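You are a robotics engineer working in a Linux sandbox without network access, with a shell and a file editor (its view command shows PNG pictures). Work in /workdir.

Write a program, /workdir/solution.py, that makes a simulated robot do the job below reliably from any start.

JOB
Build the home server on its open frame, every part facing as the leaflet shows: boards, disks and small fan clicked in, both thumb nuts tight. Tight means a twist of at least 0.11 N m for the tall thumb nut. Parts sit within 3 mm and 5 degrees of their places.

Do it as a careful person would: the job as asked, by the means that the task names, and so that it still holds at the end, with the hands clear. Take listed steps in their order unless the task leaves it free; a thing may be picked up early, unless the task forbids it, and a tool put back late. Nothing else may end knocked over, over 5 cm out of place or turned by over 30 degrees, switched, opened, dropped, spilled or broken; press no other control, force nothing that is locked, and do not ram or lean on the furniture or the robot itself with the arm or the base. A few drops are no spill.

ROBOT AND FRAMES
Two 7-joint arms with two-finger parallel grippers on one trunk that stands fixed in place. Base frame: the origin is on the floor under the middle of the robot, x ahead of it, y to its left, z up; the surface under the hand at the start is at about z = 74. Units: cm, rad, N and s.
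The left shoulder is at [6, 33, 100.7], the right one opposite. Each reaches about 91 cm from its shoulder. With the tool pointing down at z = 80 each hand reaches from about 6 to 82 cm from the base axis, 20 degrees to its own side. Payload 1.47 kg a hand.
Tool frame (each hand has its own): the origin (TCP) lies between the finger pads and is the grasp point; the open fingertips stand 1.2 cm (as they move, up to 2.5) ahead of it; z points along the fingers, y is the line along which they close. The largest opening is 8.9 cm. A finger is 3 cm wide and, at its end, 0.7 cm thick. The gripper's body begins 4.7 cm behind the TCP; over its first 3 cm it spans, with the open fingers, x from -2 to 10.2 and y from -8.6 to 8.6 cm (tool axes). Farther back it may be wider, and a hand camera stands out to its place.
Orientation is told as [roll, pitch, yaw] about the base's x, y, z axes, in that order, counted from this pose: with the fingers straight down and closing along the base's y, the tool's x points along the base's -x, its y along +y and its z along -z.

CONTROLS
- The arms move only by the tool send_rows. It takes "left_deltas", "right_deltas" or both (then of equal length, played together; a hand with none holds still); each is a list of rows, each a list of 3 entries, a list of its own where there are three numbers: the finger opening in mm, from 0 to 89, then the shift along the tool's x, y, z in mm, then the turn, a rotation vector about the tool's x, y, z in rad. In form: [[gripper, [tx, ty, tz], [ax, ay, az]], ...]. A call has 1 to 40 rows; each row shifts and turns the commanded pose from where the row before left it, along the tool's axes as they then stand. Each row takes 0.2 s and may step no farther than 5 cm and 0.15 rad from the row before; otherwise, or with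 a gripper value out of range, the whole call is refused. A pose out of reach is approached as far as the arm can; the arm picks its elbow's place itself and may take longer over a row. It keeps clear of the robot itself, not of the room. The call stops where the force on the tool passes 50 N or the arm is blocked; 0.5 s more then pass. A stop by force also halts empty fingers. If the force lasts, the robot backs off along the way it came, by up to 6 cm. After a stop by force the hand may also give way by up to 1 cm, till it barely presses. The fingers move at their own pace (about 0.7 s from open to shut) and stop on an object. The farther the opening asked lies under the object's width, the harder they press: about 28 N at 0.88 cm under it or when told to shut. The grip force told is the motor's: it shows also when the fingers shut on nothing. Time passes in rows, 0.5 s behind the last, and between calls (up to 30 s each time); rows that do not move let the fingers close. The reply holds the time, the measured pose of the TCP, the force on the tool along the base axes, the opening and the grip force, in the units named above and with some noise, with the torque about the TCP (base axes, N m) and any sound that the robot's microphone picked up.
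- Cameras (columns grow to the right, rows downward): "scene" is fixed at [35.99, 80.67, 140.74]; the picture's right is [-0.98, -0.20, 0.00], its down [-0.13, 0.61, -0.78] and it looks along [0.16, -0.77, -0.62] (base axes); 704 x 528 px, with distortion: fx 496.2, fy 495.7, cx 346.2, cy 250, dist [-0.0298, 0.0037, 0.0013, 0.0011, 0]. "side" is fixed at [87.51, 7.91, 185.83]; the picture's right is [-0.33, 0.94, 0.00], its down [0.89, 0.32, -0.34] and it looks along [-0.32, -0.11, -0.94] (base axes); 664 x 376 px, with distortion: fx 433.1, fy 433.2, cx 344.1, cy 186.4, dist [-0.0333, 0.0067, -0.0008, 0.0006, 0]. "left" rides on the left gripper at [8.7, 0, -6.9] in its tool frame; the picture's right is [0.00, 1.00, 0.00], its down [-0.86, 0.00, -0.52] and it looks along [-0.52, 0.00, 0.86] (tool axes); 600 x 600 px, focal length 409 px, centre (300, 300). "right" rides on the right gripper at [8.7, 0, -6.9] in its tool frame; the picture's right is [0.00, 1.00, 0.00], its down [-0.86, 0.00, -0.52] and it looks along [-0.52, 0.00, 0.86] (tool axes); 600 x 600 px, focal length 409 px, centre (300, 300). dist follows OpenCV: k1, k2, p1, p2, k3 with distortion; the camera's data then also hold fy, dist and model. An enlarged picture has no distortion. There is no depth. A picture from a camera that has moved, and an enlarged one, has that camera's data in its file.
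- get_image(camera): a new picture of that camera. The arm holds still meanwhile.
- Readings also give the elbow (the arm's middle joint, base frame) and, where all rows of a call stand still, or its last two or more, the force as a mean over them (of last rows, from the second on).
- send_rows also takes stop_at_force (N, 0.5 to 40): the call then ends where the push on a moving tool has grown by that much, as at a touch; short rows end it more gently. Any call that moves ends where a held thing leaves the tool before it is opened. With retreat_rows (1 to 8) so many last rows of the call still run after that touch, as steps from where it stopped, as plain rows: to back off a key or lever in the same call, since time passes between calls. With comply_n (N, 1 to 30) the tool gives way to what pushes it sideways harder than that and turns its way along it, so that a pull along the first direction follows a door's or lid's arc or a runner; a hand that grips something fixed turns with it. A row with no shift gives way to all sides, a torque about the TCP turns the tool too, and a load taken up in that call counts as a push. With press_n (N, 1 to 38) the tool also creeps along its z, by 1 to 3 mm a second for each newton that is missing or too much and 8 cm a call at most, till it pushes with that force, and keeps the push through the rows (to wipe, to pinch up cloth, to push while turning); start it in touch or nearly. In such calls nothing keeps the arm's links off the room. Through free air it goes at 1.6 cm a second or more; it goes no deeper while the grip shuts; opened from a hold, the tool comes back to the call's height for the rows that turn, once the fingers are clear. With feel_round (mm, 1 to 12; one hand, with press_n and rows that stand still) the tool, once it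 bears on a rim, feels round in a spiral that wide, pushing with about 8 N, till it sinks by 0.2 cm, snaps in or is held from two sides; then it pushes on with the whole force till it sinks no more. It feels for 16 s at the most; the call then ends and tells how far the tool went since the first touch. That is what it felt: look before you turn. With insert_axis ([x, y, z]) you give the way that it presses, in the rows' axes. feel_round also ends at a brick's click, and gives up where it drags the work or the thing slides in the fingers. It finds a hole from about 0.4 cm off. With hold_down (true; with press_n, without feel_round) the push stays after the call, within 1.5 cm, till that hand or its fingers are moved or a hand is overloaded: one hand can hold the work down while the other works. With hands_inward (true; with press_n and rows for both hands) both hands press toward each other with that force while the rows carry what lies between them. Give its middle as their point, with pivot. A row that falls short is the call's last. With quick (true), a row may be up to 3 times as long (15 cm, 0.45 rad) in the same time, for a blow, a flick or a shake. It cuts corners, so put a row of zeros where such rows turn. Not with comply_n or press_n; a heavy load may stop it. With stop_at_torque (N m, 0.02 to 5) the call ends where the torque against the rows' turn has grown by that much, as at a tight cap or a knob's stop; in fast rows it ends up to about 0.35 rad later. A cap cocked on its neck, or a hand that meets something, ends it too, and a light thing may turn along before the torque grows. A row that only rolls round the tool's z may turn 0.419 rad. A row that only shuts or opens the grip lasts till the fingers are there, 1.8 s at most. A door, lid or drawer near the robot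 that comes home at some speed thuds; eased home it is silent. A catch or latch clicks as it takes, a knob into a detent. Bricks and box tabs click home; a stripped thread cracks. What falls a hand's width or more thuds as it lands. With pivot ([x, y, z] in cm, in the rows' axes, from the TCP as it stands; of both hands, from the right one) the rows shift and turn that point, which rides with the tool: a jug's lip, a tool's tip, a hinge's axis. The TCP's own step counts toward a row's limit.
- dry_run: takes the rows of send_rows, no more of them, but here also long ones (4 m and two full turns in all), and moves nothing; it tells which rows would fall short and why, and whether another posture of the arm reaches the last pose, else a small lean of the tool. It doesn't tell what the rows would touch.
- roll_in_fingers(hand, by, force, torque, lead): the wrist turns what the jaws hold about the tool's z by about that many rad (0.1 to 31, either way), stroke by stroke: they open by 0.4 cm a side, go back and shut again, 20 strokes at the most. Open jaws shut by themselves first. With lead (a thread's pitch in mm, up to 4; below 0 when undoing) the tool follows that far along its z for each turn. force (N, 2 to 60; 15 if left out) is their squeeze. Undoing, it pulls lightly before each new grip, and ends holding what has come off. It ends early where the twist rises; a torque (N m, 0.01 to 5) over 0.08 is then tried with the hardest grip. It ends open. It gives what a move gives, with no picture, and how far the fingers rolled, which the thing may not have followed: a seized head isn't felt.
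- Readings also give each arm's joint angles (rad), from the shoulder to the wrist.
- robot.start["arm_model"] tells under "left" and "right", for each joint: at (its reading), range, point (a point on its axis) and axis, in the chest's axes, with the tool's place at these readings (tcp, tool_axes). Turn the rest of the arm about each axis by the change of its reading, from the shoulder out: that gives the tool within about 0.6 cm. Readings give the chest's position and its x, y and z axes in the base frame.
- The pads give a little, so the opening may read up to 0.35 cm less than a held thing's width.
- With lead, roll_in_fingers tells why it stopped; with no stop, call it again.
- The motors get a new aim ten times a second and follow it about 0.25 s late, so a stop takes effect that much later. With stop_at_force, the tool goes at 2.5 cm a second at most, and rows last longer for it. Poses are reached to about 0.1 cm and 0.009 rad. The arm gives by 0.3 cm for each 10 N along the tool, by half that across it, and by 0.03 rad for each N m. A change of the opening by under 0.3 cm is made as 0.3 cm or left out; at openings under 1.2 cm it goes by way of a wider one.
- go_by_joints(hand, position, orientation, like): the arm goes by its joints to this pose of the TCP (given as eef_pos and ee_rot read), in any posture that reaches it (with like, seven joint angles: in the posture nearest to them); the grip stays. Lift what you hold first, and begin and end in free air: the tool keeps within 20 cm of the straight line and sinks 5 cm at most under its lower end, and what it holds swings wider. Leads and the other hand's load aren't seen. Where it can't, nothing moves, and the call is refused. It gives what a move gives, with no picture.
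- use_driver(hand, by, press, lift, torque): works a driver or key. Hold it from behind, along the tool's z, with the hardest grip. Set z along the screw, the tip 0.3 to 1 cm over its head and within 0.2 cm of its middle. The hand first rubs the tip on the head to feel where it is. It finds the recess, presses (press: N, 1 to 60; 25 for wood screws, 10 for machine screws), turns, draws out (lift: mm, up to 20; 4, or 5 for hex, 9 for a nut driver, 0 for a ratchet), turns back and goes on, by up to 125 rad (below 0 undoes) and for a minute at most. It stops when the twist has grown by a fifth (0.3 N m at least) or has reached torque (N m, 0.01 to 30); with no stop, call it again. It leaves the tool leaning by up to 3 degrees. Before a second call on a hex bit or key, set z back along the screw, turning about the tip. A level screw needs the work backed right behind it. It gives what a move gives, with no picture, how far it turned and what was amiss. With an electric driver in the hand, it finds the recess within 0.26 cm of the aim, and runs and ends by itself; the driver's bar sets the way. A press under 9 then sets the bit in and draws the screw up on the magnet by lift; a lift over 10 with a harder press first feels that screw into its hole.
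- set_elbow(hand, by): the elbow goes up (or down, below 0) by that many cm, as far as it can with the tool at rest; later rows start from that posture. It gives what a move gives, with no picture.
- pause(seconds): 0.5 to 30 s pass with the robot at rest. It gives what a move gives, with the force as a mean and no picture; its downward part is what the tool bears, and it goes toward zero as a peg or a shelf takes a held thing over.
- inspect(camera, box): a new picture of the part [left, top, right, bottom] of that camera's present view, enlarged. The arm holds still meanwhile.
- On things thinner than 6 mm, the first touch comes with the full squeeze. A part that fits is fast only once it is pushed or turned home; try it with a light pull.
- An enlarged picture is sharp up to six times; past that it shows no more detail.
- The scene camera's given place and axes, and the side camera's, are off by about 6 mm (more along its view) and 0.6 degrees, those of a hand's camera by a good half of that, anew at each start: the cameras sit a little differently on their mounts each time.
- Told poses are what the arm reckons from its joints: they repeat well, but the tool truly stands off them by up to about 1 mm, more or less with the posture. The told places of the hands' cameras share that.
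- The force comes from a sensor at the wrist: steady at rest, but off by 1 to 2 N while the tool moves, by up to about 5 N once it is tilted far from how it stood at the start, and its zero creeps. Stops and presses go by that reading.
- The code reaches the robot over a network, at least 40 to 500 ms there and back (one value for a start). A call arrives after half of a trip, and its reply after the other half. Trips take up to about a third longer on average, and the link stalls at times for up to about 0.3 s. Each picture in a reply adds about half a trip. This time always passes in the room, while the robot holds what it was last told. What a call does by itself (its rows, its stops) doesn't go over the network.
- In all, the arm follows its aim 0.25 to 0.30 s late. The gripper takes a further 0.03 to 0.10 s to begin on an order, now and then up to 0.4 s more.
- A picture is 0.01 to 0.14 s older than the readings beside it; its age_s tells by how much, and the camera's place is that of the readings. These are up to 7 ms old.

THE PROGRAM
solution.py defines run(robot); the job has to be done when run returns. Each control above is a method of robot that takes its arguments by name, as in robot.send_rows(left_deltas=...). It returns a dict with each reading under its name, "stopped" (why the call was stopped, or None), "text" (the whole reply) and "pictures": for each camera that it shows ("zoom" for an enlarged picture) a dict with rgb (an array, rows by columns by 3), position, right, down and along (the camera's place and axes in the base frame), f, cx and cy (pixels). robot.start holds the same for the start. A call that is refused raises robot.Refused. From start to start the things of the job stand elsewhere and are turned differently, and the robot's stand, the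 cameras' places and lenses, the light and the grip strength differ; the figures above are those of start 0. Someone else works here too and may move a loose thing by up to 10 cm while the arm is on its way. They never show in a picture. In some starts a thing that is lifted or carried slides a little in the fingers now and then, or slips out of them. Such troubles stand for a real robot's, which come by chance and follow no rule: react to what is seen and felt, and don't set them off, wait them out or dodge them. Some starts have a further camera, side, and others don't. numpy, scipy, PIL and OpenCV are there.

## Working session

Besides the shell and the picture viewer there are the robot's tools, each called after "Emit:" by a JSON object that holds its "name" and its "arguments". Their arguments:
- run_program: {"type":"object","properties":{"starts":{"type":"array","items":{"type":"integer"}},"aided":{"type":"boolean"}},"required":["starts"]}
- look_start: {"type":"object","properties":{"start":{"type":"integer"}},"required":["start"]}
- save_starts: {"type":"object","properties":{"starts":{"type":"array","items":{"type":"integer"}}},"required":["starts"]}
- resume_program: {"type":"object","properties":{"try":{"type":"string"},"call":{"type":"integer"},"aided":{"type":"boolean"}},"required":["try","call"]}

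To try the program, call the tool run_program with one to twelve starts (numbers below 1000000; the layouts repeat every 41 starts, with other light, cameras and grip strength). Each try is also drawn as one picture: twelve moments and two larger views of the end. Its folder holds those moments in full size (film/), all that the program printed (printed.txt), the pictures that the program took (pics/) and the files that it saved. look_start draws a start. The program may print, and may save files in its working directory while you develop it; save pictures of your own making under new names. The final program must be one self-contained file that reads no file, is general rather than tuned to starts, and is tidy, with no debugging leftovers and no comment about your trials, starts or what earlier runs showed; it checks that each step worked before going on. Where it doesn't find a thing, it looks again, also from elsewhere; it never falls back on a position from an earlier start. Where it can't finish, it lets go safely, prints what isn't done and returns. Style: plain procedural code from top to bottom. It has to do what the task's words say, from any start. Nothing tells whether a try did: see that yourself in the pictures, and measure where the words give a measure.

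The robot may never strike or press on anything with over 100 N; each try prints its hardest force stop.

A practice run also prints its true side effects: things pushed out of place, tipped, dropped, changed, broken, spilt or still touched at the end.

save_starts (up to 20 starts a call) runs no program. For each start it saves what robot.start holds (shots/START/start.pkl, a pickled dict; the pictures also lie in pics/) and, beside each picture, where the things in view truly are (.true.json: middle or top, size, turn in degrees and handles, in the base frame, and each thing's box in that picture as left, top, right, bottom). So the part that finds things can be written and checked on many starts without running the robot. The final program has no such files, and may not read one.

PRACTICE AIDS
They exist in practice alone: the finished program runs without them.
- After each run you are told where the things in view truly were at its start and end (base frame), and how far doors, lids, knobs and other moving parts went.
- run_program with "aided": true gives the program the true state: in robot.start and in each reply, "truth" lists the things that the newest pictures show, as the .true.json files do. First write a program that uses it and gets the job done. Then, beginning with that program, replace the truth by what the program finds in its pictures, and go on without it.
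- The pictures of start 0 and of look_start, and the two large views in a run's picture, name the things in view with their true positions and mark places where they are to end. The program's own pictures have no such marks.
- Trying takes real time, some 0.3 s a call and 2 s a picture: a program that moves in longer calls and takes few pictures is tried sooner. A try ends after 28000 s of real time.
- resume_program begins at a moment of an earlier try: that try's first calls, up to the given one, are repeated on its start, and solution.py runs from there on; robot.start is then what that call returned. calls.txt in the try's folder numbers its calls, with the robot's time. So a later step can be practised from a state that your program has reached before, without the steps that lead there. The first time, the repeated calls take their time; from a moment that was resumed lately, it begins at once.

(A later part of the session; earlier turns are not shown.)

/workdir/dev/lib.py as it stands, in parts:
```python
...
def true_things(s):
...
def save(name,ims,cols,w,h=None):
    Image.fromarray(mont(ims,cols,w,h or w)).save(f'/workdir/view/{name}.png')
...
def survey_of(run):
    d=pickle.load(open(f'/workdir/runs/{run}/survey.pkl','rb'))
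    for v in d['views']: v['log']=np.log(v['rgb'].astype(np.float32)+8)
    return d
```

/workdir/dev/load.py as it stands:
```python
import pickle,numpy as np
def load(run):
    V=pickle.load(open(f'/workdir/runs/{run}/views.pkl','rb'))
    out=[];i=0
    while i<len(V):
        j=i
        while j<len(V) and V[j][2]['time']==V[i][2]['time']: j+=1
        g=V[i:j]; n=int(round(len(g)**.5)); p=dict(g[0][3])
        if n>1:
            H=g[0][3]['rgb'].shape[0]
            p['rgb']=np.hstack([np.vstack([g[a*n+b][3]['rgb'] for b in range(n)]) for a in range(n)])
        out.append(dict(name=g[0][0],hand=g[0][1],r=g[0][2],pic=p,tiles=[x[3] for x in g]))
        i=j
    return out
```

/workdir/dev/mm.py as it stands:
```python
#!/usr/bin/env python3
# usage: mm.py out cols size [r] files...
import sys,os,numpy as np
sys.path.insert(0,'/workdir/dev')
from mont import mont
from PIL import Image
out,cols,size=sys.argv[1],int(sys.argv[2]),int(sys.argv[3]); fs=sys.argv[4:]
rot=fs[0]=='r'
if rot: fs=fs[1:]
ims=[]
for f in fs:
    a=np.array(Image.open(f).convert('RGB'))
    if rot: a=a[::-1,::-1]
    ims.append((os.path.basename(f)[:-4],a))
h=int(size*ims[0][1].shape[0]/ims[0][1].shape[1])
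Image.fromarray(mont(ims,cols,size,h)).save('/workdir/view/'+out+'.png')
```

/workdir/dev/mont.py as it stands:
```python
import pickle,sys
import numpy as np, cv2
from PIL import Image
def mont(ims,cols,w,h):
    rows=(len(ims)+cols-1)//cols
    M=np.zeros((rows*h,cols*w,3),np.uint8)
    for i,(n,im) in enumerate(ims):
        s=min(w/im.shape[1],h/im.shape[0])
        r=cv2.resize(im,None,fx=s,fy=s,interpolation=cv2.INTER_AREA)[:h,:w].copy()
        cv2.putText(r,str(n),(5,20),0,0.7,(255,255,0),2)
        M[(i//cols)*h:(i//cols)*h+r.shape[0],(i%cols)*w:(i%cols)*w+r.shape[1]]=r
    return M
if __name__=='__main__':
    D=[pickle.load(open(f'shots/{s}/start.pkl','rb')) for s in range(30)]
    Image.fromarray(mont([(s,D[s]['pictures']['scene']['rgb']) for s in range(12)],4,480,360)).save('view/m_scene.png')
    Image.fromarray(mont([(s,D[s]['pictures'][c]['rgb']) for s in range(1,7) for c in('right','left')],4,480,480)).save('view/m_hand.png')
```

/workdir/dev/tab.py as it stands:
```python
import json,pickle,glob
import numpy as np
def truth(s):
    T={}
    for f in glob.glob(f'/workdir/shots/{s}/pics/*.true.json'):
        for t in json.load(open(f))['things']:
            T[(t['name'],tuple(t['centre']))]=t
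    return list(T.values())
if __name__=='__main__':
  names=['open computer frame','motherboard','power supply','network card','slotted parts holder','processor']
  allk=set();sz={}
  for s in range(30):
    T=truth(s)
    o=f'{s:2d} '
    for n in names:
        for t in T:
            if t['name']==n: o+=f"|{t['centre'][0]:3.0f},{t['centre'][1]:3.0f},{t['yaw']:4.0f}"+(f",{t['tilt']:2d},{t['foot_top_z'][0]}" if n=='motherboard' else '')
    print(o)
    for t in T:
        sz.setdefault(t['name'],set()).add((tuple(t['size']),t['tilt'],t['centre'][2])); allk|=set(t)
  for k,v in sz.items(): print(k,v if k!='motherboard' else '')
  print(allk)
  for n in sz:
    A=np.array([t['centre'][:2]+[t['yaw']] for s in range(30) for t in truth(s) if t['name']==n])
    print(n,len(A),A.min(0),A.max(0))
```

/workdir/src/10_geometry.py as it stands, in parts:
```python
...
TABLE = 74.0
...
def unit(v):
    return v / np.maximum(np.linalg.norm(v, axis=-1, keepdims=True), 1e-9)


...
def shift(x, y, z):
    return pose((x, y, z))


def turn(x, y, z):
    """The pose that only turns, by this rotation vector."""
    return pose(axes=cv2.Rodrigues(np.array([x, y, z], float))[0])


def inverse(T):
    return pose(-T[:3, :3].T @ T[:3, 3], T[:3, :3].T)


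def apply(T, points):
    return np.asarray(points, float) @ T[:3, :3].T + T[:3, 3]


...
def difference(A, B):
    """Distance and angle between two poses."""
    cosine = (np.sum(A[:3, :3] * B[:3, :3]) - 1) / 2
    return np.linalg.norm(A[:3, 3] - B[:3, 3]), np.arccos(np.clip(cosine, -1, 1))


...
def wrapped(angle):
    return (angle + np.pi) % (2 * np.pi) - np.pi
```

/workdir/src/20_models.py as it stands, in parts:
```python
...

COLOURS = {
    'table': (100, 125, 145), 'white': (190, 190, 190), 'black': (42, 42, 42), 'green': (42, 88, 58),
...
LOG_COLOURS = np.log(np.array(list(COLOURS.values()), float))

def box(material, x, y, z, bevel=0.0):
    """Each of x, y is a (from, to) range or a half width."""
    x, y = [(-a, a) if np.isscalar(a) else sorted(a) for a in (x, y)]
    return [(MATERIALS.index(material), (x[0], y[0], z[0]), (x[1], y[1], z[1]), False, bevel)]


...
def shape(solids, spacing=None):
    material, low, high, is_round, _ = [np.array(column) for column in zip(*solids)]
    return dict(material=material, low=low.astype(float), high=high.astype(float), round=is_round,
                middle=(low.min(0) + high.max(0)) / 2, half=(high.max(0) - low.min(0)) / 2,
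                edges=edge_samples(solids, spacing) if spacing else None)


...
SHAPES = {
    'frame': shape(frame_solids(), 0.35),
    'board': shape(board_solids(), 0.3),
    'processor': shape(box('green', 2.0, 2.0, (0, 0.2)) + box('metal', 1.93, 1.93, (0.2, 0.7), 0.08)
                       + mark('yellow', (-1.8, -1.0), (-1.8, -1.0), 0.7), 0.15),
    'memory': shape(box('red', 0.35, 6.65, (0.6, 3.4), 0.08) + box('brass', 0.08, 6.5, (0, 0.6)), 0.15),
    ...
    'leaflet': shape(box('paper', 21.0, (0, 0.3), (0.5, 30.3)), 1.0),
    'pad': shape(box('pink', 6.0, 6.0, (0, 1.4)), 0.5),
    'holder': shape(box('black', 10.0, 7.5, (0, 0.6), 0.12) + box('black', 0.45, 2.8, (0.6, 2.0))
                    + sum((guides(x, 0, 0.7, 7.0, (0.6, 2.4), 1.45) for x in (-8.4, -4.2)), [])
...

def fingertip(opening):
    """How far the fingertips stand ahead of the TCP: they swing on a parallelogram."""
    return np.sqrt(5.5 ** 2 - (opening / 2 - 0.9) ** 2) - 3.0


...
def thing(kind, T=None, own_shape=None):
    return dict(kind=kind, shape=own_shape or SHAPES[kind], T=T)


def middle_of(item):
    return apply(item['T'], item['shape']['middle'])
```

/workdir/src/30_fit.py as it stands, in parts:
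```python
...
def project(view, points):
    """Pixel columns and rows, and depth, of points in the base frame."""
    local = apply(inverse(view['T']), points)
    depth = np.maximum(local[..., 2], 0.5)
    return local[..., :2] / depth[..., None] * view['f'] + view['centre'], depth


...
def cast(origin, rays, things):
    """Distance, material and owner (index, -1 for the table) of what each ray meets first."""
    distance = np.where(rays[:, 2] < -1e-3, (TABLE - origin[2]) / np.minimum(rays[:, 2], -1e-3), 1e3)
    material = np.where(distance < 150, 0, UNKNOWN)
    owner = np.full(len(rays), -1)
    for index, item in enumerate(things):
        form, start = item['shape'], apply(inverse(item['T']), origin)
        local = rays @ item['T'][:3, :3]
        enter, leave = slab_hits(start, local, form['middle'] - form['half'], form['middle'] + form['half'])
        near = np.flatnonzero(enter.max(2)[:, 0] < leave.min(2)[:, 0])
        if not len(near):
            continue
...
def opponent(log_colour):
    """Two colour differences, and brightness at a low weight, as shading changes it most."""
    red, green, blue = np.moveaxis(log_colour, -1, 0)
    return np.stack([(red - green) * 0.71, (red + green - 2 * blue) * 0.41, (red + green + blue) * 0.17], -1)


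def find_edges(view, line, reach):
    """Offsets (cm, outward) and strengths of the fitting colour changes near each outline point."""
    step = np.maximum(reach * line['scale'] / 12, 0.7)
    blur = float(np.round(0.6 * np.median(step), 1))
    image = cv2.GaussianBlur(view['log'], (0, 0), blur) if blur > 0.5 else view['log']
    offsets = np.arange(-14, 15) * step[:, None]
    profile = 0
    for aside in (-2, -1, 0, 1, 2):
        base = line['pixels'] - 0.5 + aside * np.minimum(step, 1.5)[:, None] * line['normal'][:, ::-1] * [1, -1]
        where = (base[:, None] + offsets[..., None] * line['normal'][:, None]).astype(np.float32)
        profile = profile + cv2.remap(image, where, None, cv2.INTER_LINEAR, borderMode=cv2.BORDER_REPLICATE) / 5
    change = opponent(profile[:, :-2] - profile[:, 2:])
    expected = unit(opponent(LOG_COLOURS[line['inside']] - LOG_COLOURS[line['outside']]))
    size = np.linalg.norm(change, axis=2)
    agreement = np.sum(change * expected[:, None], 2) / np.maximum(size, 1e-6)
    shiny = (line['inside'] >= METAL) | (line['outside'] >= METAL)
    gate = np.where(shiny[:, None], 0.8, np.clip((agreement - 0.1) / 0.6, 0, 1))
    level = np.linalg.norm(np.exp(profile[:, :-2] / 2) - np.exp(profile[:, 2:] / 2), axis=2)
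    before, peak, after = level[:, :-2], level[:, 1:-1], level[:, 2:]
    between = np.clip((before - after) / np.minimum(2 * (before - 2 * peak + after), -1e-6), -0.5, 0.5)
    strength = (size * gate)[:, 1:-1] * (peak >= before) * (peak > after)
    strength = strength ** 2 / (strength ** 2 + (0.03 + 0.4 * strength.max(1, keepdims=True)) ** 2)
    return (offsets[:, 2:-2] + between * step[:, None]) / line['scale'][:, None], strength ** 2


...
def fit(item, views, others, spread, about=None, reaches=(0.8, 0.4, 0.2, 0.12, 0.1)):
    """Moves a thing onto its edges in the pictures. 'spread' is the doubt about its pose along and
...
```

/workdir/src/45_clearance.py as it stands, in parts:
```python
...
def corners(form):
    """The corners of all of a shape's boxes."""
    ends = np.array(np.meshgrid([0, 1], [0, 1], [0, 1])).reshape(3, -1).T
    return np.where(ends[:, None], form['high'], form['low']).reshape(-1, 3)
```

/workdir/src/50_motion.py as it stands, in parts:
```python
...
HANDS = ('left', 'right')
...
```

```bash
cd /workdir && python3 - <<'E'
p='src/20_models.py'; s=open(p).read()
a=s.index("COLOURS = {"); b=s.index("def box(")
s=s[:a]+'''# A material's look is told against the table's: red over green, yellow over blue and brightness
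# (see opponent), each with its spread.
LOOKS = {
    'table': ((0, 0, -0.04), (0.05, 0.07, 0.22)), 'white': ((0.15, 0.2, 0.2), (0.06, 0.07, 0.1)),
    'black': ((0.14, 0.19, -0.55), (0.09, 0.1, 0.24)), 'green': ((-0.16, 0.2, -0.35), (0.14, 0.1, 0.28)),
    'teal': ((-0.38, -0.16, -0.22), (0.16, 0.12, 0.25)), 'red': ((0.85, 0.6, -0.4), (0.3, 0.2, 0.35)),
    'blue': ((-0.08, -0.38, -0.35), (0.12, 0.2, 0.3)), 'copper': ((0.56, 0.88, -0.38), (0.2, 0.33, 0.35)),
    'yellow': ((0.31, 1.35, -0.04), (0.1, 0.45, 0.22)), 'brass': ((0.29, 0.9, -0.1), (0.12, 0.4, 0.28)),
    'cream': ((0.17, 0.29, 0.17), (0.06, 0.08, 0.15)), 'grey': ((0.13, 0.18, -0.02), (0.06, 0.07, 0.13)),
    'pink': ((0.47, 0.3, 0.1), (0.1, 0.1, 0.2)), 'paper': ((0.17, 0.27, 0.1), (0.07, 0.1, 0.2)),
    'metal': ((0.14, 0.2, 0.08), (0.07, 0.09, 0.27)), 'unknown': ((0, 0, 0), (9, 9, 9)),
}
TABLE_LOOK = np.array([-0.15, -0.18, 2.44])
MATERIALS = list(LOOKS)
METAL, UNKNOWN = MATERIALS.index('metal'), MATERIALS.index('unknown')
COLOURS, COLOUR_SPREADS = np.array(list(LOOKS.values()), np.float32).transpose(1, 0, 2)


'''+s[b:]
open(p,'w').write(s)
p='src/30_fit.py'; s=open(p).read()
s=s.replace("unit(opponent(LOG_COLOURS[line['inside']] - LOG_COLOURS[line['outside']]))","unit(COLOURS[line['inside']] - COLOURS[line['outside']])")
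s=s.replace("np.where(distance < 150, 0, UNKNOWN)","np.where(distance < 200, 0, UNKNOWN)")
open(p,'w').write(s)
E
cat > src/35_search.py <<'E'


# ---------------------------------------------------------------- searching pictures for a thing

CELL = 0.3
SHRINK = 2


def rays_through(view, pixels):
    return unit(np.c_[(pixels - view['centre']) / view['f'], np.ones(len(pixels))]) @ view['T'][:3, :3].T


def study(view, things):
    """Adds to a wide view how much each pixel looks like each material, and what known things explain."""
    size = len(view['log']) // SHRINK
    if 'likeness' not in view:
        colour = opponent(cv2.resize(view['log'], (size, size), interpolation=cv2.INTER_AREA))
        table = TABLE_LOOK
        for width in ([0.12, 0.16, 0.4], [0.06, 0.08, 0.3]):
            similar = colour[np.all(np.abs(colour - table) < width, 2)]
            table = np.median(similar, 0) if len(similar) > 300 else table
        away = (colour[:, :, None] - table.astype(np.float32) - COLOURS) / COLOUR_SPREADS
        view['likeness'] = np.exp(-0.25 * np.sum(away ** 2, 3) ** 1.3)
    pixels = (np.mgrid[:size, :size][::-1].reshape(2, -1).T + 0.5) * SHRINK
    depth, material, owner = [part.reshape(size, size) for part in
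                              cast(view['T'][:3, 3], rays_through(view, pixels), things + view['hands'])]
    explained = np.max([cv2.dilate(((material == index) & (owner >= 0)).astype(np.float32), np.ones((5, 5)))
                        * view['likeness'][..., index] for index in range(UNKNOWN)], 0)
    view['depth'], view['explained'] = depth.astype(np.float32), np.minimum(1.5 * explained, 1)


def evidence(views, area, height, material):
    """A map of how much the views speak for this material (None: for nothing new) at this height."""
    points = np.dstack([*np.meshgrid(*area, indexing='ij'), np.full([len(each) for each in area], height)])
    total, count, free = 0, 0.4, 0
    for view in views:
        where = (project(view, points)[0] / SHRINK - 0.5).astype(np.float32)
        depth, explained, likeness = [cv2.remap(layer, where, None, cv2.INTER_LINEAR) for layer in
                                      (view['depth'], view['explained'], view['likeness'][..., material or 0].copy())]
        seen = depth > np.linalg.norm(points - view['T'][:3, 3], axis=2) - 1.0
        weight = seen * (1 - 0.9 * explained)
        total, count = total + weight * likeness, count + weight
        free = np.maximum(free, np.where(seen, np.maximum(likeness, explained), 0.3))
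    return np.float32(free if material is None else total / count)


def stencil(item):
    """A thing seen from straight above, as weighted masks for each height and material and for its rim."""
    reach = int(np.linalg.norm(apply(item['T'], corners(item['shape']))[:, :2], axis=1).max() / CELL) + 5
    cells = np.mgrid[-reach:reach + 1, -reach:reach + 1].reshape(2, -1).T * CELL
    eye = np.array([0, 0, 5000.0])
    depth, material, owner = [part.reshape(2 * reach + 1, -1) for part in
                              cast(eye, unit(np.c_[cells, np.full(len(cells), TABLE)] - eye), [item])]
    inside = owner == 0
    tops = np.where(inside, eye[2] - depth, 0).astype(np.float32)
    spacing = max(1.0, (tops.max() - TABLE) / 6)
    rim = (cv2.dilate(inside.astype(np.uint8), np.ones((7, 7))) > cv2.dilate(inside.astype(np.uint8), np.ones((3, 3))))
    groups = [(int(index), inside & (material == index), tops) for index in set(material[inside]) - {UNKNOWN}]
    shares = np.array([mask.sum() ** 0.3 for _, mask, _ in groups])
    groups.append((None, rim, cv2.dilate(tops, np.ones((7, 7)))))
    layers = []
    for (index, mask, heights), share in zip(groups, [*0.65 * shares / shares.sum(), 0.35]):
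        levels = np.round((heights - tops.max()) / spacing)
        for level in set(levels[mask]):
            part = mask & (levels == level)
            layers.append((heights[part].mean(), index, np.float32(part * share / mask.sum())))
    return layers


def guesses(views, area, kind, rest, count):
    """The likeliest poses of a thing that rests like this, found by turning and sliding its stencil."""
    layers = stencil(thing(kind, rest))
    maps = [evidence(views, area, height, material) for height, material, _ in layers]
    size = len(layers[0][2])
    yaws = np.arange(0, 360, 5 if size > 60 else 10)
    scores = []
    for yaw in yaws:
        spin = cv2.getRotationMatrix2D((size // 2, size // 2), float(yaw), 1)
        scores.append(sum(cv2.filter2D(each, -1, cv2.warpAffine(mask, spin, (size, size)), borderType=cv2.BORDER_CONSTANT)
                          for each, (_, _, mask) in zip(maps, layers)))
    scores, found = np.array(scores), []
    for _ in range(count):
        index, row, column = np.unravel_index(scores.argmax(), scores.shape)
        found.append((scores.max(), shift(area[0][row], area[1][column], 0) @ turn(0, 0, np.radians(yaws[index])) @ rest))
        alike = np.abs(wrapped(np.radians(yaws - yaws[index]))) < 0.6
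        scores[alike, max(row - 6, 0):row + 7, max(column - 6, 0):column + 7] = 0
    return found


def agreement(item, views):
    """How well the colours that a thing would show at its pose agree with the views (0 to 1)."""
    sums, counts = np.zeros(len(MATERIALS)), np.zeros(len(MATERIALS))
    for view in views:
        size = len(view['depth'])
        pixels = project(view, apply(item['T'], corners(item['shape'])))[0] / SHRINK
        (left, top), (right, bottom) = np.clip([pixels.min(0), pixels.max(0) + 1], 0, size).astype(int)
        rows, columns = np.mgrid[top:bottom, left:right].reshape(2, -1)
        depth, material, owner = cast(view['T'][:3, 3], rays_through(view, (np.c_[columns, rows] + 0.5) * SHRINK), [item])
        shown = (owner == 0) & (material != UNKNOWN) & (depth < view['depth'][rows, columns] + 0.5)
        likeness = view['likeness'][rows, columns, material] * (1 - 0.7 * view['explained'][rows, columns])
        sums += np.bincount(material[shown], likeness[shown], len(MATERIALS))
        counts += np.bincount(material[shown], minlength=len(MATERIALS))
    return float(np.sum(sums / (counts + 3) * counts ** 0.3) / max(np.sum(counts ** 0.3), 1))


def resting(kind, R=None, level=TABLE):
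    """The pose of a thing that is turned by R and rests on this level, with its middle over the origin."""
    T = np.eye(4) if R is None else R
    points = apply(T, corners(SHAPES[kind]))
    return shift(*-apply(T, SHAPES[kind]['middle'])[:2], level - points[:, 2].min()) @ T


def best_match(kind, poses, views, things, spread):
    """The thing at the best fitting one of these rough poses, with a score from 0 to 1."""
    found = []
    for T in poses:
        item = thing(kind, T)
        share = fit(item, views, things, spread, reaches=(1.6, 1.0, 0.6, 0.4) if spread[2] > 0.3 else (0.8, 0.5, 0.35))
        item['score'] = np.sqrt(share * agreement(item, views))
        found.append(item)
    return max(found, key=lambda item: item['score'])
E
cat > dev/t8.py <<'E'
from lib import *
LY=turn(np.pi/2,0,0); LY2=turn(-np.pi/2,0,0)
flat=[1,1,.05,.01,.01,.15]; loose=[1.5,1.5,.6,.12,.12,.15]
for s in map(int,sys.argv[1:]):
    D=survey_of(f'011_start{s}'); W=true_things(s); V=D['views']; things=[]; t0=time.time()
    for v in V: study(v,things)
    area=(np.arange(15,115,CELL),np.arange(-80,90,CELL))
    free=evidence(V,area,74,0)>0.4
    xs,ys=np.flatnonzero(free.sum(1)>60),np.flatnonzero(free.sum(0)>40)
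    print(s,'table',area[0][xs[0]].round(1),area[1][ys[[0,-1]]],time.time()-t0)
    area=(area[0][xs[0]:xs[0]+240],area[1][ys[0]:ys[-1]])
    for kind,rests,sp in [('leaflet',[resting('leaflet',turn(-.53,0,0),74.5)],[2,2,.4,.02,.02,.15]),('frame',[resting('frame')],flat),('board',[resting('board',None,z) for z in (74,75.4)],loose),('pad',[resting('pad')],flat),('holder',[resting('holder')],flat),('memory',[resting('memory',None,74.6)],flat),('memory',[resting('memory',None,74.6)],flat),('disk',[resting('disk',None,74.6)],flat),('disk',[resting('disk',None,74.6)],flat),('power supply',[resting('power supply')],flat),('large fan',[resting('large fan')],flat),('large fan',[resting('large fan')],flat),('cooler',[resting('cooler')],flat),('small fan',[resting('small fan')],flat),('card',[resting('card',LY,73.8),resting('card',LY2,73.8),resting('card',None,74.6)],[1,1,.25,.08,.08,.15]),('processor',[resting('processor',None,75)],flat),('nut',[resting('nut',LY)],flat),('nut',[resting('nut',LY)],flat)]:
        t0=time.time()
        G=sorted(sum((guesses(V,area,kind,r,3) for r in rests),[]),key=lambda g:-g[0])[:4]; t1=time.time()
        it=best_match(kind,[g[1] for g in G],V,things,sp); t2=time.time()
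        things.append(it)
        for v in V: study(v,things)
        c=[w for w in W if w['kind']==kind]; e=''
        if c:
            w=min(c,key=lambda w:np.linalg.norm(middle_of(w)-middle_of(it))); e=f"{middle_of(it)-middle_of(w)} {np.degrees(difference(it['T'],w['T'])[1]):.0f}"
        else: e=f"at {it['T'][:3,3]}"
        print(f"  {kind:12s}",' '.join(f'{g[0]:.2f}' for g in G),f"score {it['score']:.2f}",e,f't {t1-t0:.1f} {t2-t1:.1f} {time.time()-t2:.1f}')
E
cd dev && OMP_NUM_THREADS=1 python3 t8.py 13
```

```text
13 table 40.8 [-64.7  65.2] 2.978062868118286
  leaflet      0.57 0.57 0.57 score 0.40 at [59.044 -2.903 74.233] t 9.7 0.3 1.8
  frame        0.43 0.39 0.38 score 0.68 [0.344 0.239 0.02 ] 1 t 3.4 2.0 2.7
  board        0.66 0.60 0.53 0.53 score 0.56 [0.216 0.028 0.331] 3 t 15.1 1.2 2.3
  pad          0.46 0.46 0.46 score 0.14 at [65.257 27.807 74.005] t 1.1 0.3 3.0
  holder       0.64 0.64 0.60 score 0.62 [-0.096 -0.022  0.162] 0 t 3.1 0.7 3.2
  memory       0.77 0.77 0.71 score 0.58 [-0.11   0.044  0.135] 179 t 0.7 0.3 3.0
  memory       0.71 0.71 0.67 score 0.66 [-0.063  0.084  0.078] 179 t 0.5 0.2 2.6
  disk         0.74 0.74 0.71 score 0.56 [-0.161 -0.042  0.058] 180 t 0.7 0.1 2.8
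  disk         0.69 0.69 0.66 score 0.49 [-0.158 -0.093  0.077] 180 t 0.7 0.2 3.9
  power supply 0.55 0.47 0.45 score 0.25 [ 0.074 -1.442  0.001] 16 t 1.7 0.3 3.7
  large fan    0.78 0.78 0.71 score 0.82 [ 0.11  -0.01   0.026] 0 t 0.8 0.2 4.0
  large fan    0.76 0.76 0.66 score 0.73 [-0.028 -0.039  0.169] 179 t 0.7 0.2 4.0
  cooler       0.56 0.56 0.47 score 0.48 [-0.166 -0.192 -0.032] 4 t 1.6 0.2 3.3
  small fan    0.59 0.59 0.59 score 0.50 [ 0.189 -0.156 -0.072] 3 t 0.8 0.1 3.4
  card         0.53 0.52 0.50 0.45 score 0.47 [-0.258  0.05   0.597] 5 t 5.7 0.4 3.6
  processor    0.73 0.67 0.67 score 0.49 [-0.074  0.107  0.069] 1 t 1.1 0.4 3.6
  nut          0.75 0.74 0.73 score 0.68 [-0.025  0.106  0.04 ] 5 t 0.5 0.2 3.9
  nut          0.74 0.73 0.71 score 0.57 [35.239 -7.285  0.019] 107 t 0.5 0.2 4.1
```

```bash
cd /workdir && python3 - <<'E'
p='src/35_search.py'; s=open(p).read()
a=s.index("def study("); b=s.index("def evidence(")
s=s[:a]+'''def study(view, things):
    """Adds to a wide view how much each pixel looks like each material, and what known things explain."""
    size = len(view['log']) // SHRINK
    colour = opponent(cv2.resize(view['log'], (size, size), interpolation=cv2.INTER_AREA))
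    table = TABLE_LOOK
    for width in ([0.12, 0.16, 0.4], [0.06, 0.08, 0.3]):
        similar = colour[np.all(np.abs(colour - table) < width, 2)]
        table = np.median(similar, 0) if len(similar) > 300 else table
    away = (colour[:, :, None] - table.astype(np.float32) - COLOURS) / COLOUR_SPREADS
    view['likeness'] = np.exp(-0.25 * np.sum(away ** 2, 3) ** 1.3).transpose(2, 0, 1).copy()
    view['depth'], view['explained'] = np.full((size, size), 300, np.float32), np.zeros((size, size), np.float32)
    for item in view['hands'] + things:
        explain(view, item)


def pixels_of(view, item):
    """Rows, columns, depths and materials of the pixels that would show a thing."""
    pixels = project(view, apply(item['T'], corners(item['shape'])))[0] / SHRINK
    (left, top), (right, bottom) = np.clip([pixels.min(0), pixels.max(0) + 1], 0, len(view['depth'])).astype(int)
    rows, columns = np.mgrid[top:bottom, left:right].reshape(2, -1)
    depth, material, owner = cast(view['T'][:3, 3], rays_through(view, (np.c_[columns, rows] + 0.5) * SHRINK), [item])
    shown = (owner == 0) & (depth < view['depth'][rows, columns] + 0.3)
    return rows[shown], columns[shown], depth[shown], material[shown]


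def explain(view, item):
    rows, columns, depth, material = pixels_of(view, item)
    view['depth'][rows, columns] = depth
    for index in set(material) - {UNKNOWN}:
        mask = np.zeros_like(view['depth'])
        mask[rows[material == index], columns[material == index]] = 1
        fitting = 1.0 if MATERIALS[index] == 'paper' else np.minimum(2 * view['likeness'][index], 1)
        view['explained'] = np.maximum(view['explained'], cv2.dilate(mask, np.ones((5, 5))) * fitting)


'''+s[b:]
s=s.replace("view['likeness'][..., material or 0].copy()","view['likeness'][material or 0]")
s=s.replace("""    total, count, free = 0, 0.4, 0
    for view in views:
        where = (project(view, points)[0] / SHRINK - 0.5).astype(np.float32)
""","""    total, count, free = 0, 0.4, 0
    for view in views:
        local = cv2.transform(points, inverse(view['T'])[:3])
        where = (local[..., :2] * (view['f'] / np.maximum(local[..., 2:], 1)) + np.float32(view['centre'])) / SHRINK - 0.5
""").replace("np.linalg.norm(points - view['T'][:3, 3], axis=2) - 1.0","np.sqrt(np.einsum('ijk,ijk->ij', local, local)) - 1.0")
s=s.replace("""points = np.dstack([*np.meshgrid(*area, indexing='ij'), np.full([len(each) for each in area], height)])""","""points = np.float32(np.dstack(np.meshgrid(*area, [height], indexing='ij')))""")
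a=s.index("        size = len(view['depth'])\n"); b=s.index("    return float(np.sum(sums")
s=s[:a]+'''        rows, columns, _, material = pixels_of(view, item)
        likeness = view['likeness'][material, rows, columns] * (1 - 0.7 * view['explained'][rows, columns])
        sums += np.bincount(material, likeness, len(MATERIALS))
        counts += np.bincount(material, minlength=len(MATERIALS))
    sums, counts = sums[:UNKNOWN], counts[:UNKNOWN]
'''+s[b:]
open(p,'w').write(s)
p='dev/t8.py'; s=open(p).read()
s=s.replace("        for v in V: study(v,things)\n        c=","        for v in V: explain(v,it)\n        c=")
s=s.replace("    for v in V: study(v,things)\n","    for i,v in enumerate(V): v['T']=v['T']@D['mount'][HANDS[i//4]]@shift(0,0,.13); study(v,things)\n")
s=s.replace("('leaflet',[resting('leaflet',turn(-.53,0,0),74.5)],[2,2,.4,.02,.02,.15]),('frame',[resting('frame')],flat)","('frame',[resting('frame')],flat),('leaflet',[resting('leaflet',turn(-.53,0,0),74.5)],[2,2,.4,.02,.02,.15])")
s=s.replace("('pad',[resting('pad')],flat),","")
s=s.replace("""        print(f"  {kind:12s}",' '.join(f'{g[0]:.2f}' for g in G),f"score {it['score']:.2f}",e,f't {t1-t0:.1f} {t2-t1:.1f} {time.time()-t2:.1f}')""","""        tt+=time.time()-t0
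        if c:
            d=np.linalg.norm(middle_of(it)-middle_of(w)); a=np.degrees(difference(it['T'],w['T'])[1]); sym={'memory':180,'disk':180,'large fan':180,'cooler':180,'small fan':90,'holder':180}.get(kind,360); a=abs((a+sym/2)%sym-sym/2)
            e=f'{d:.1f}cm {a:.0f}' if d>.4 or a>4 else ''
        print(f"{kind[:7]} {G[0][0]:.2f} {it['score']:.2f} {e}",end=' | ')
    print(round(tt))""").replace("things=[]; t0","things=[]; tt=0; t0")
open(p,'w').write(s)
E
cd dev && export OMP_NUM_THREADS=1; (python3 t8.py 13 0 8 > /tmp/o1 & python3 t8.py 10 22 24 > /tmp/o2; wait; cat /tmp/o1 /tmp/o2)
```

```text
13 table 40.8 [-64.4  64.9] 2.807032346725464
frame 0.80 0.88  | leaflet 0.51 0.22 at [84.831 17.089 74.266] | board 0.63 0.78  | holder 0.64 0.68  | memory 0.73 0.74  | memory 0.73 0.73  | disk 0.74 0.60  | disk 0.68 0.53  | power s 0.76 0.74  | large f 0.74 0.80  | large f 0.74 0.78  | cooler 0.57 0.58  | small f 0.61 0.66  | card 0.54 0.47 0.3cm 5 | process 0.77 0.79  | nut 0.74 0.75  | nut 0.72 0.29 18.0cm 3 | 45
0 table 31.2 [-69.5  59.5] 2.722271680831909
frame 0.77 0.87  | leaflet 0.59 0.35 at [90.431  4.884 73.932] | board 0.69 0.80 0.2cm 9 | holder 0.67 0.70  | memory 0.76 0.77  | memory 0.76 0.74  | disk 0.76 0.55  | disk 0.67 0.65  | power s 0.73 0.84  | large f 0.79 0.79  | large f 0.78 0.75  | cooler 0.59 0.69  | small f 0.60 0.69  | card 0.70 0.80  | process 0.77 0.76  | nut 0.77 0.33 19.7cm 131 | nut 0.76 0.61 44.5cm 96 | 47
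8 table 31.2 [-49.7  79.3] 2.0205893516540527
frame 0.78 0.87  | leaflet 0.57 0.42 at [90.11  27.117 73.445] | board 0.69 0.83  | holder 0.62 0.59 at [ 43.315 -20.404  73.973] | memory 0.78 0.61  | memory 0.78 0.58  | disk 0.72 0.68  | disk 0.71 0.65  | power s 0.78 0.78  | large f 0.80 0.86  | large f 0.75 0.76  | cooler 0.57 0.71  | small f 0.66 0.74  | card 0.66 0.60 0.3cm 7 | process 0.74 0.78  | nut 0.80 0.31 28.3cm 77 | nut 0.78 0.35 22.5cm 117 | 43
10 table 40.8 [-59.6  69.4] 2.6892971992492676
frame 0.81 0.91  | leaflet 0.53 0.16 at [73.712 -4.281 74.213] | board 0.71 0.79  | holder 0.66 0.70 at [ 51.639 -24.746  73.822] | memory 0.75 0.76  | memory 0.75 0.71  | disk 0.69 0.70  | disk 0.67 0.69  | power s 0.57 0.27 7.7cm 85 | large f 0.76 0.84  | large f 0.76 0.84  | cooler 0.66 0.77  | small f 0.62 0.69  | card 0.76 0.85  | process 0.78 0.79  | nut 0.77 0.75  | nut 0.76 0.70  | 42
22 table 31.2 [-49.7  79.3] 2.1848561763763428
frame 0.75 0.90  | leaflet 0.55 0.32 at [86.98  39.342 73.716] | board 0.64 0.78 0.3cm 6 | holder 0.66 0.71  | memory 0.77 0.84  | memory 0.75 0.75  | disk 0.73 0.71  | disk 0.71 0.68  | power s 0.82 0.83  | large f 0.78 0.83  | large f 0.76 0.78  | cooler 0.62 0.74  | small f 0.51 0.52  | card 0.70 0.77  | process 0.76 0.81  | nut 0.77 0.76 36.6cm 2 | nut 0.77 0.65 43.0cm 7 | 47
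24 table 26.4 [-69.5  59.5] 2.153442144393921
frame 0.79 0.88  | leaflet 0.58 0.28 at [87.28  23.788 73.515] | board 0.77 0.79  | holder 0.63 0.71 at [ 39.499 -40.609  73.911] | memory 0.74 0.72  | memory 0.71 0.63  | disk 0.64 0.60  | disk 0.60 0.69  | power s 0.81 0.86  | large f 0.75 0.79  | large f 0.73 0.77  | cooler 0.62 0.67  | small f 0.59 0.72  | card 0.51 0.14 38.2cm 79 | process 0.72 0.75  | nut 0.79 0.72 9.3cm 112 | nut 0.78 0.60 6.7cm 114 | 41
```

```bash
cd /workdir/dev && python3 - <<'E'
s=open('t8.py').read()
s+='''
    ims=[]
    for i in (0,3,7):
        im=V[i]['rgb'].copy()
        for it in things:
            if it['kind'] in('nut','leaflet','card','power supply'):
                P=project(V[i],apply(it['T'],it['shape']['edges'][::2,:3]))[0]
                for p in P: cv2.circle(im,(int(p[0]),int(p[1])),1,(255,0,255),-1)
        ims.append((s,im))
    save(f'd{s}',ims,3,520)
    print([ (middle_of(t).round(1)) for t in things+W if t['kind']=='nut'])
'''
open('t8.py','w').write(s)
E
export OMP_NUM_THREADS=1; (python3 t8.py 22 | tail -1 & python3 t8.py 0 | tail -1; wait); python3 mm.py a 1 1560 ../view/d22.png ../view/d0.png
```

```text
[array([73.2, 29.7, 74.8]), array([73.1, 61.7, 74.8]), array([45.3, -2.6, 74.8]), array([37.5, 37.6, 74.8])]
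[array([ 48.5, -16.3,  74.9]), array([79.4, 32.7, 74.8]), array([36.3, 21.6, 74.8]), array([42.6,  2.4, 74.8])]
```

View /workdir/view/a.png

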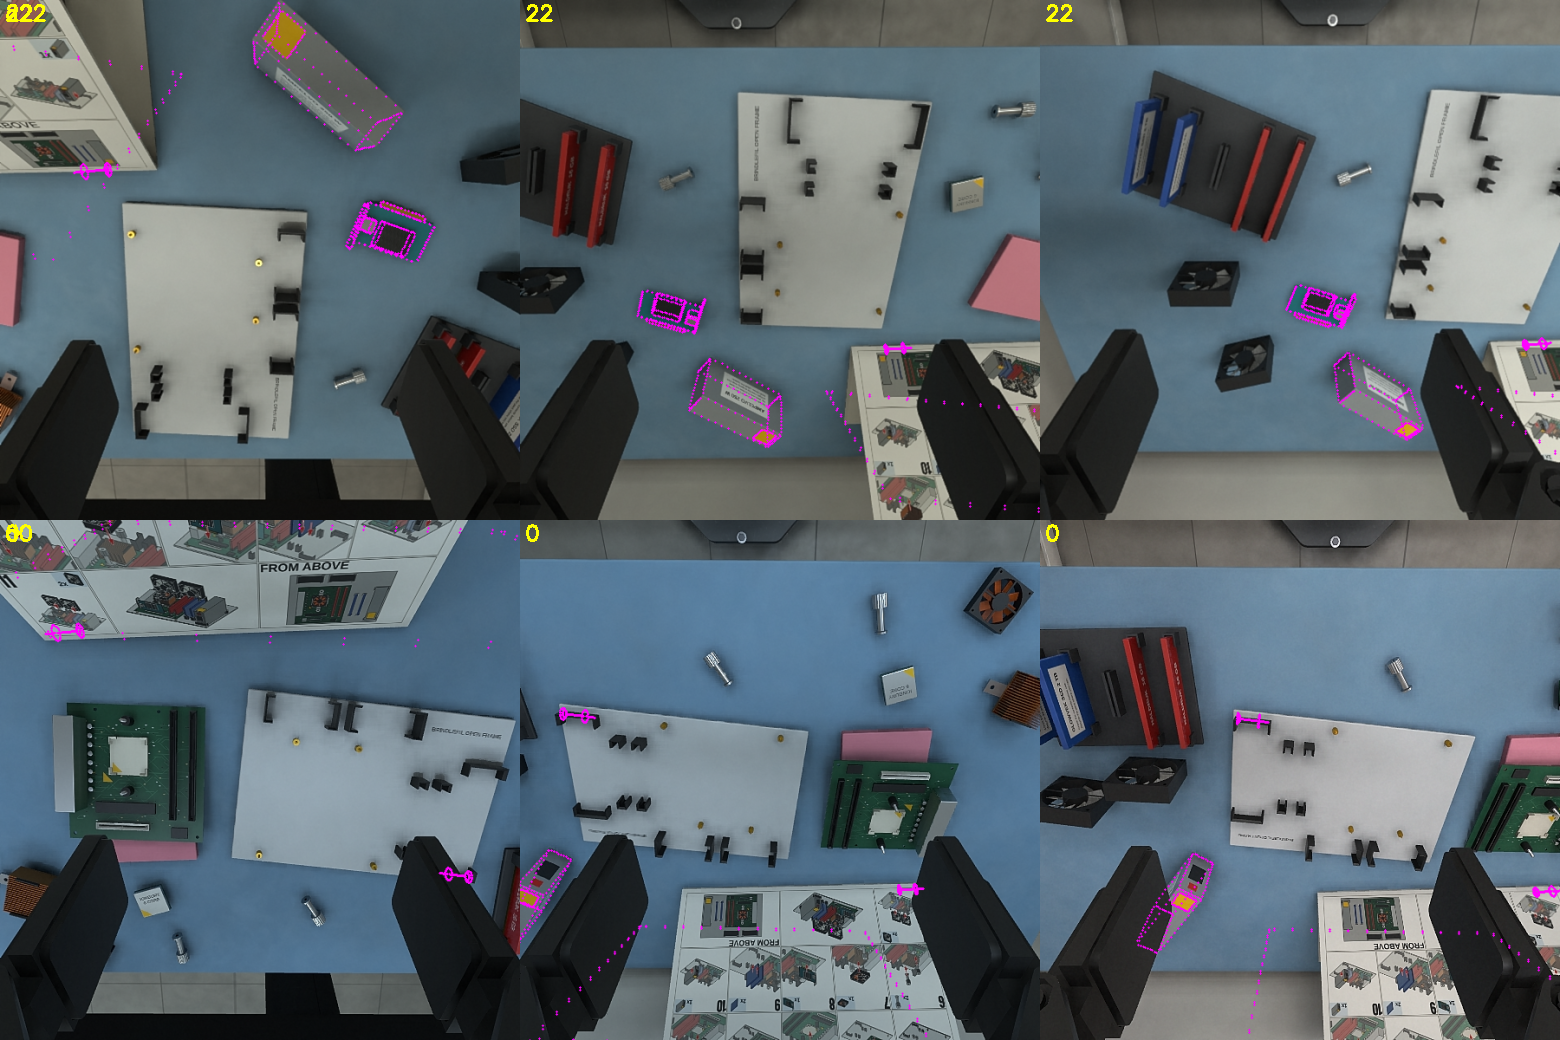

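```bash
cd /workdir && python3 - <<'E'
p='src/35_search.py'; s=open(p).read()
s=s.replace("""    view['depth'], view['explained'] = np.full""","""    view['likeness'][MATERIALS.index('paper')] = 1 - view['likeness'][0]
    view['depth'], view['explained'] = np.full""")
s=s.replace("""        fitting = 1.0 if MATERIALS[index] == 'paper' else np.minimum(2 * view['likeness'][index], 1)
        view['explained'] = np.maximum(view['explained'], cv2.dilate(mask, np.ones((5, 5))) * fitting)
""","""        fitting = cv2.dilate(mask, np.ones((5, 5))) * np.minimum(2 * view['likeness'][index], 1)
        view['explained'] = np.maximum(view['explained'], cv2.dilate(fitting, np.ones((3, 3))))
""")
s=s.replace("""        weight = seen * (1 - 0.9 * explained)
        total, count = total + weight * likeness, count + weight
""","""        total, count = total + seen * (1 - 0.9 * explained) * likeness, count + seen * (1 - 0.6 * explained)
""")
s=s.replace("spacing = max(1.0, (tops.max() - TABLE) / 6)","spacing = 1.5")
s=s.replace("    yaws = np.arange(0, 360, 5 if size > 60 else 10)\n","    yaws = np.arange(0, 360 // SYMMETRY.get(kind, 1) if rest[2, 2] > 0.99 else 360, 6 if size > 60 else 10)\n")
open(p,'w').write(s)
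p='src/20_models.py'; s=open(p).read()
s=s.replace("""    'pad': shape(box('pink', 6.0, 6.0, (0, 1.4)), 0.5),\n""","""    'leaflet foot': shape(box('paper', 21.0, (0, 0.3), (0.5, 9.0)), 1.0),\n""")
s=s.replace("""

def fingertip(""","""SYMMETRY = {'memory': 2, 'cooler': 2, 'small fan': 4, 'disk': 2, 'large fan': 2, 'nut': 12}


def fingertip(""")
open(p,'w').write(s)
p='dev/t8.py'; s=open(p).read()
s=s.replace("('leaflet',[resting('leaflet',turn(-.53,0,0),74.5)],[2,2,.4,.02,.02,.15]),('board',[resting('board',None,z) for z in (74,75.4)],loose)","('board',[resting('board',None,z) for z in (74.7,)],loose),('leaflet foot',[resting('leaflet foot',turn(-.53,0,0),74.5)],[2,2,.4,.02,.02,.15])")
s=s.replace("area=(area[0][xs[0]:xs[0]+240],area[1][ys[0]:ys[-1]])","area=(area[0][xs[0]-20:xs[0]+220],area[1][ys[0]-10:ys[-1]+10])")
s=s.replace("        things.append(it)\n","        if kind=='leaflet foot': it=thing('leaflet',it['T']); it['score']=fit(it,V,things,sp,reaches=(2,1.2,.7))\n        things.append(it)\n")
s=s.replace("    print([ (middle_of(t).round(1)) for t in things+W if t['kind']=='nut'])\n","")
open(p,'w').write(s)
E
cd dev && export OMP_NUM_THREADS=1; (python3 t8.py 13 0 8 > /tmp/o1 & python3 t8.py 10 22 24 > /tmp/o2; wait; cat /tmp/o1 /tmp/o2);  python3 mm.py a 2 900 ../view/d{0,8,10,13,22,24}.png
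```

```text
13 table 40.8 [-64.4  64.9] 2.7715463638305664
frame 0.77 0.87  | board 0.69 0.81  | leaflet 0.80 0.42 at [40.988 -6.333 73.099] | holder 0.63 0.67  | memory 0.71 0.71  | memory 0.68 0.70  | disk 0.72 0.57  | disk 0.60 0.48  | power s 0.77 0.73  | large f 0.74 0.80  | large f 0.72 0.77  | cooler 0.57 0.58  | small f 0.61 0.66  | card 0.48 0.42 0.3cm 5 | process 0.77 0.79  | nut 0.75 0.60 40.8cm 108 | nut 0.75 0.75  | 40
0 table 31.2 [-69.5  59.5] 1.9991867542266846
frame 0.79 0.86  | board 0.68 0.80 0.2cm 9 | leaflet 0.79 0.10 at [25.377 -7.55  72.874] | holder 0.65 0.70  | memory 0.66 0.68  | memory 0.64 0.66  | disk 0.70 0.61  | disk 0.69 0.61  | power s 0.73 0.84  | large f 0.78 0.79  | large f 0.72 0.74  | cooler 0.59 0.69  | small f 0.61 0.69  | card 0.70 0.80  | process 0.76 0.76  | nut 0.77 0.68 43.8cm 81 | nut 0.74 0.60 37.8cm 132 | 33Traceback (most recent call last):
  File "/workdir/dev/t8.py", line 5, in <module>
    D=survey_of(f'011_start{s}'); W=true_things(s); V=D['views']; things=[]; tt=0; t0=time.time()
                                    ~~~~~~~~~~~^^^
  File "/workdir/dev/lib.py", line 24, in true_things
    it=thing(k,R); it['T']=pose(np.array(t['centre'])-R[:3,:3]@it['shape']['middle'],R[:3,:3])
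  File "/workdir/src/20_models.py", line 177, in thing
    return dict(kind=kind, shape=own_shape or SHAPES[kind], T=T)
                                              ~~~~~~^^^^^^
KeyError: 'pad'
Traceback (most recent call last):
  File "/workdir/dev/t8.py", line 5, in <module>
    D=survey_of(f'011_start{s}'); W=true_things(s); V=D['views']; things=[]; tt=0; t0=time.time()
                                    ~~~~~~~~~~~^^^
  File "/workdir/dev/lib.py", line 24, in true_things
    it=thing(k,R); it['T']=pose(np.array(t['centre'])-R[:3,:3]@it['shape']['middle'],R[:3,:3])
  File "/workdir/src/20_models.py", line 177, in thing
    return dict(kind=kind, shape=own_shape or SHAPES[kind], T=T)
                                              ~~~~~~^^^^^^
KeyError: 'pad'
Traceback (most recent call last):
  File "/workdir/dev/mm.py", line 12, in <module>
    a=np.array(Image.open(f).convert('RGB'))
               ~~~~~~~~~~^^^
FileNotFoundError: [Errno 2] No such file or directory: '../view/d8.png'
```

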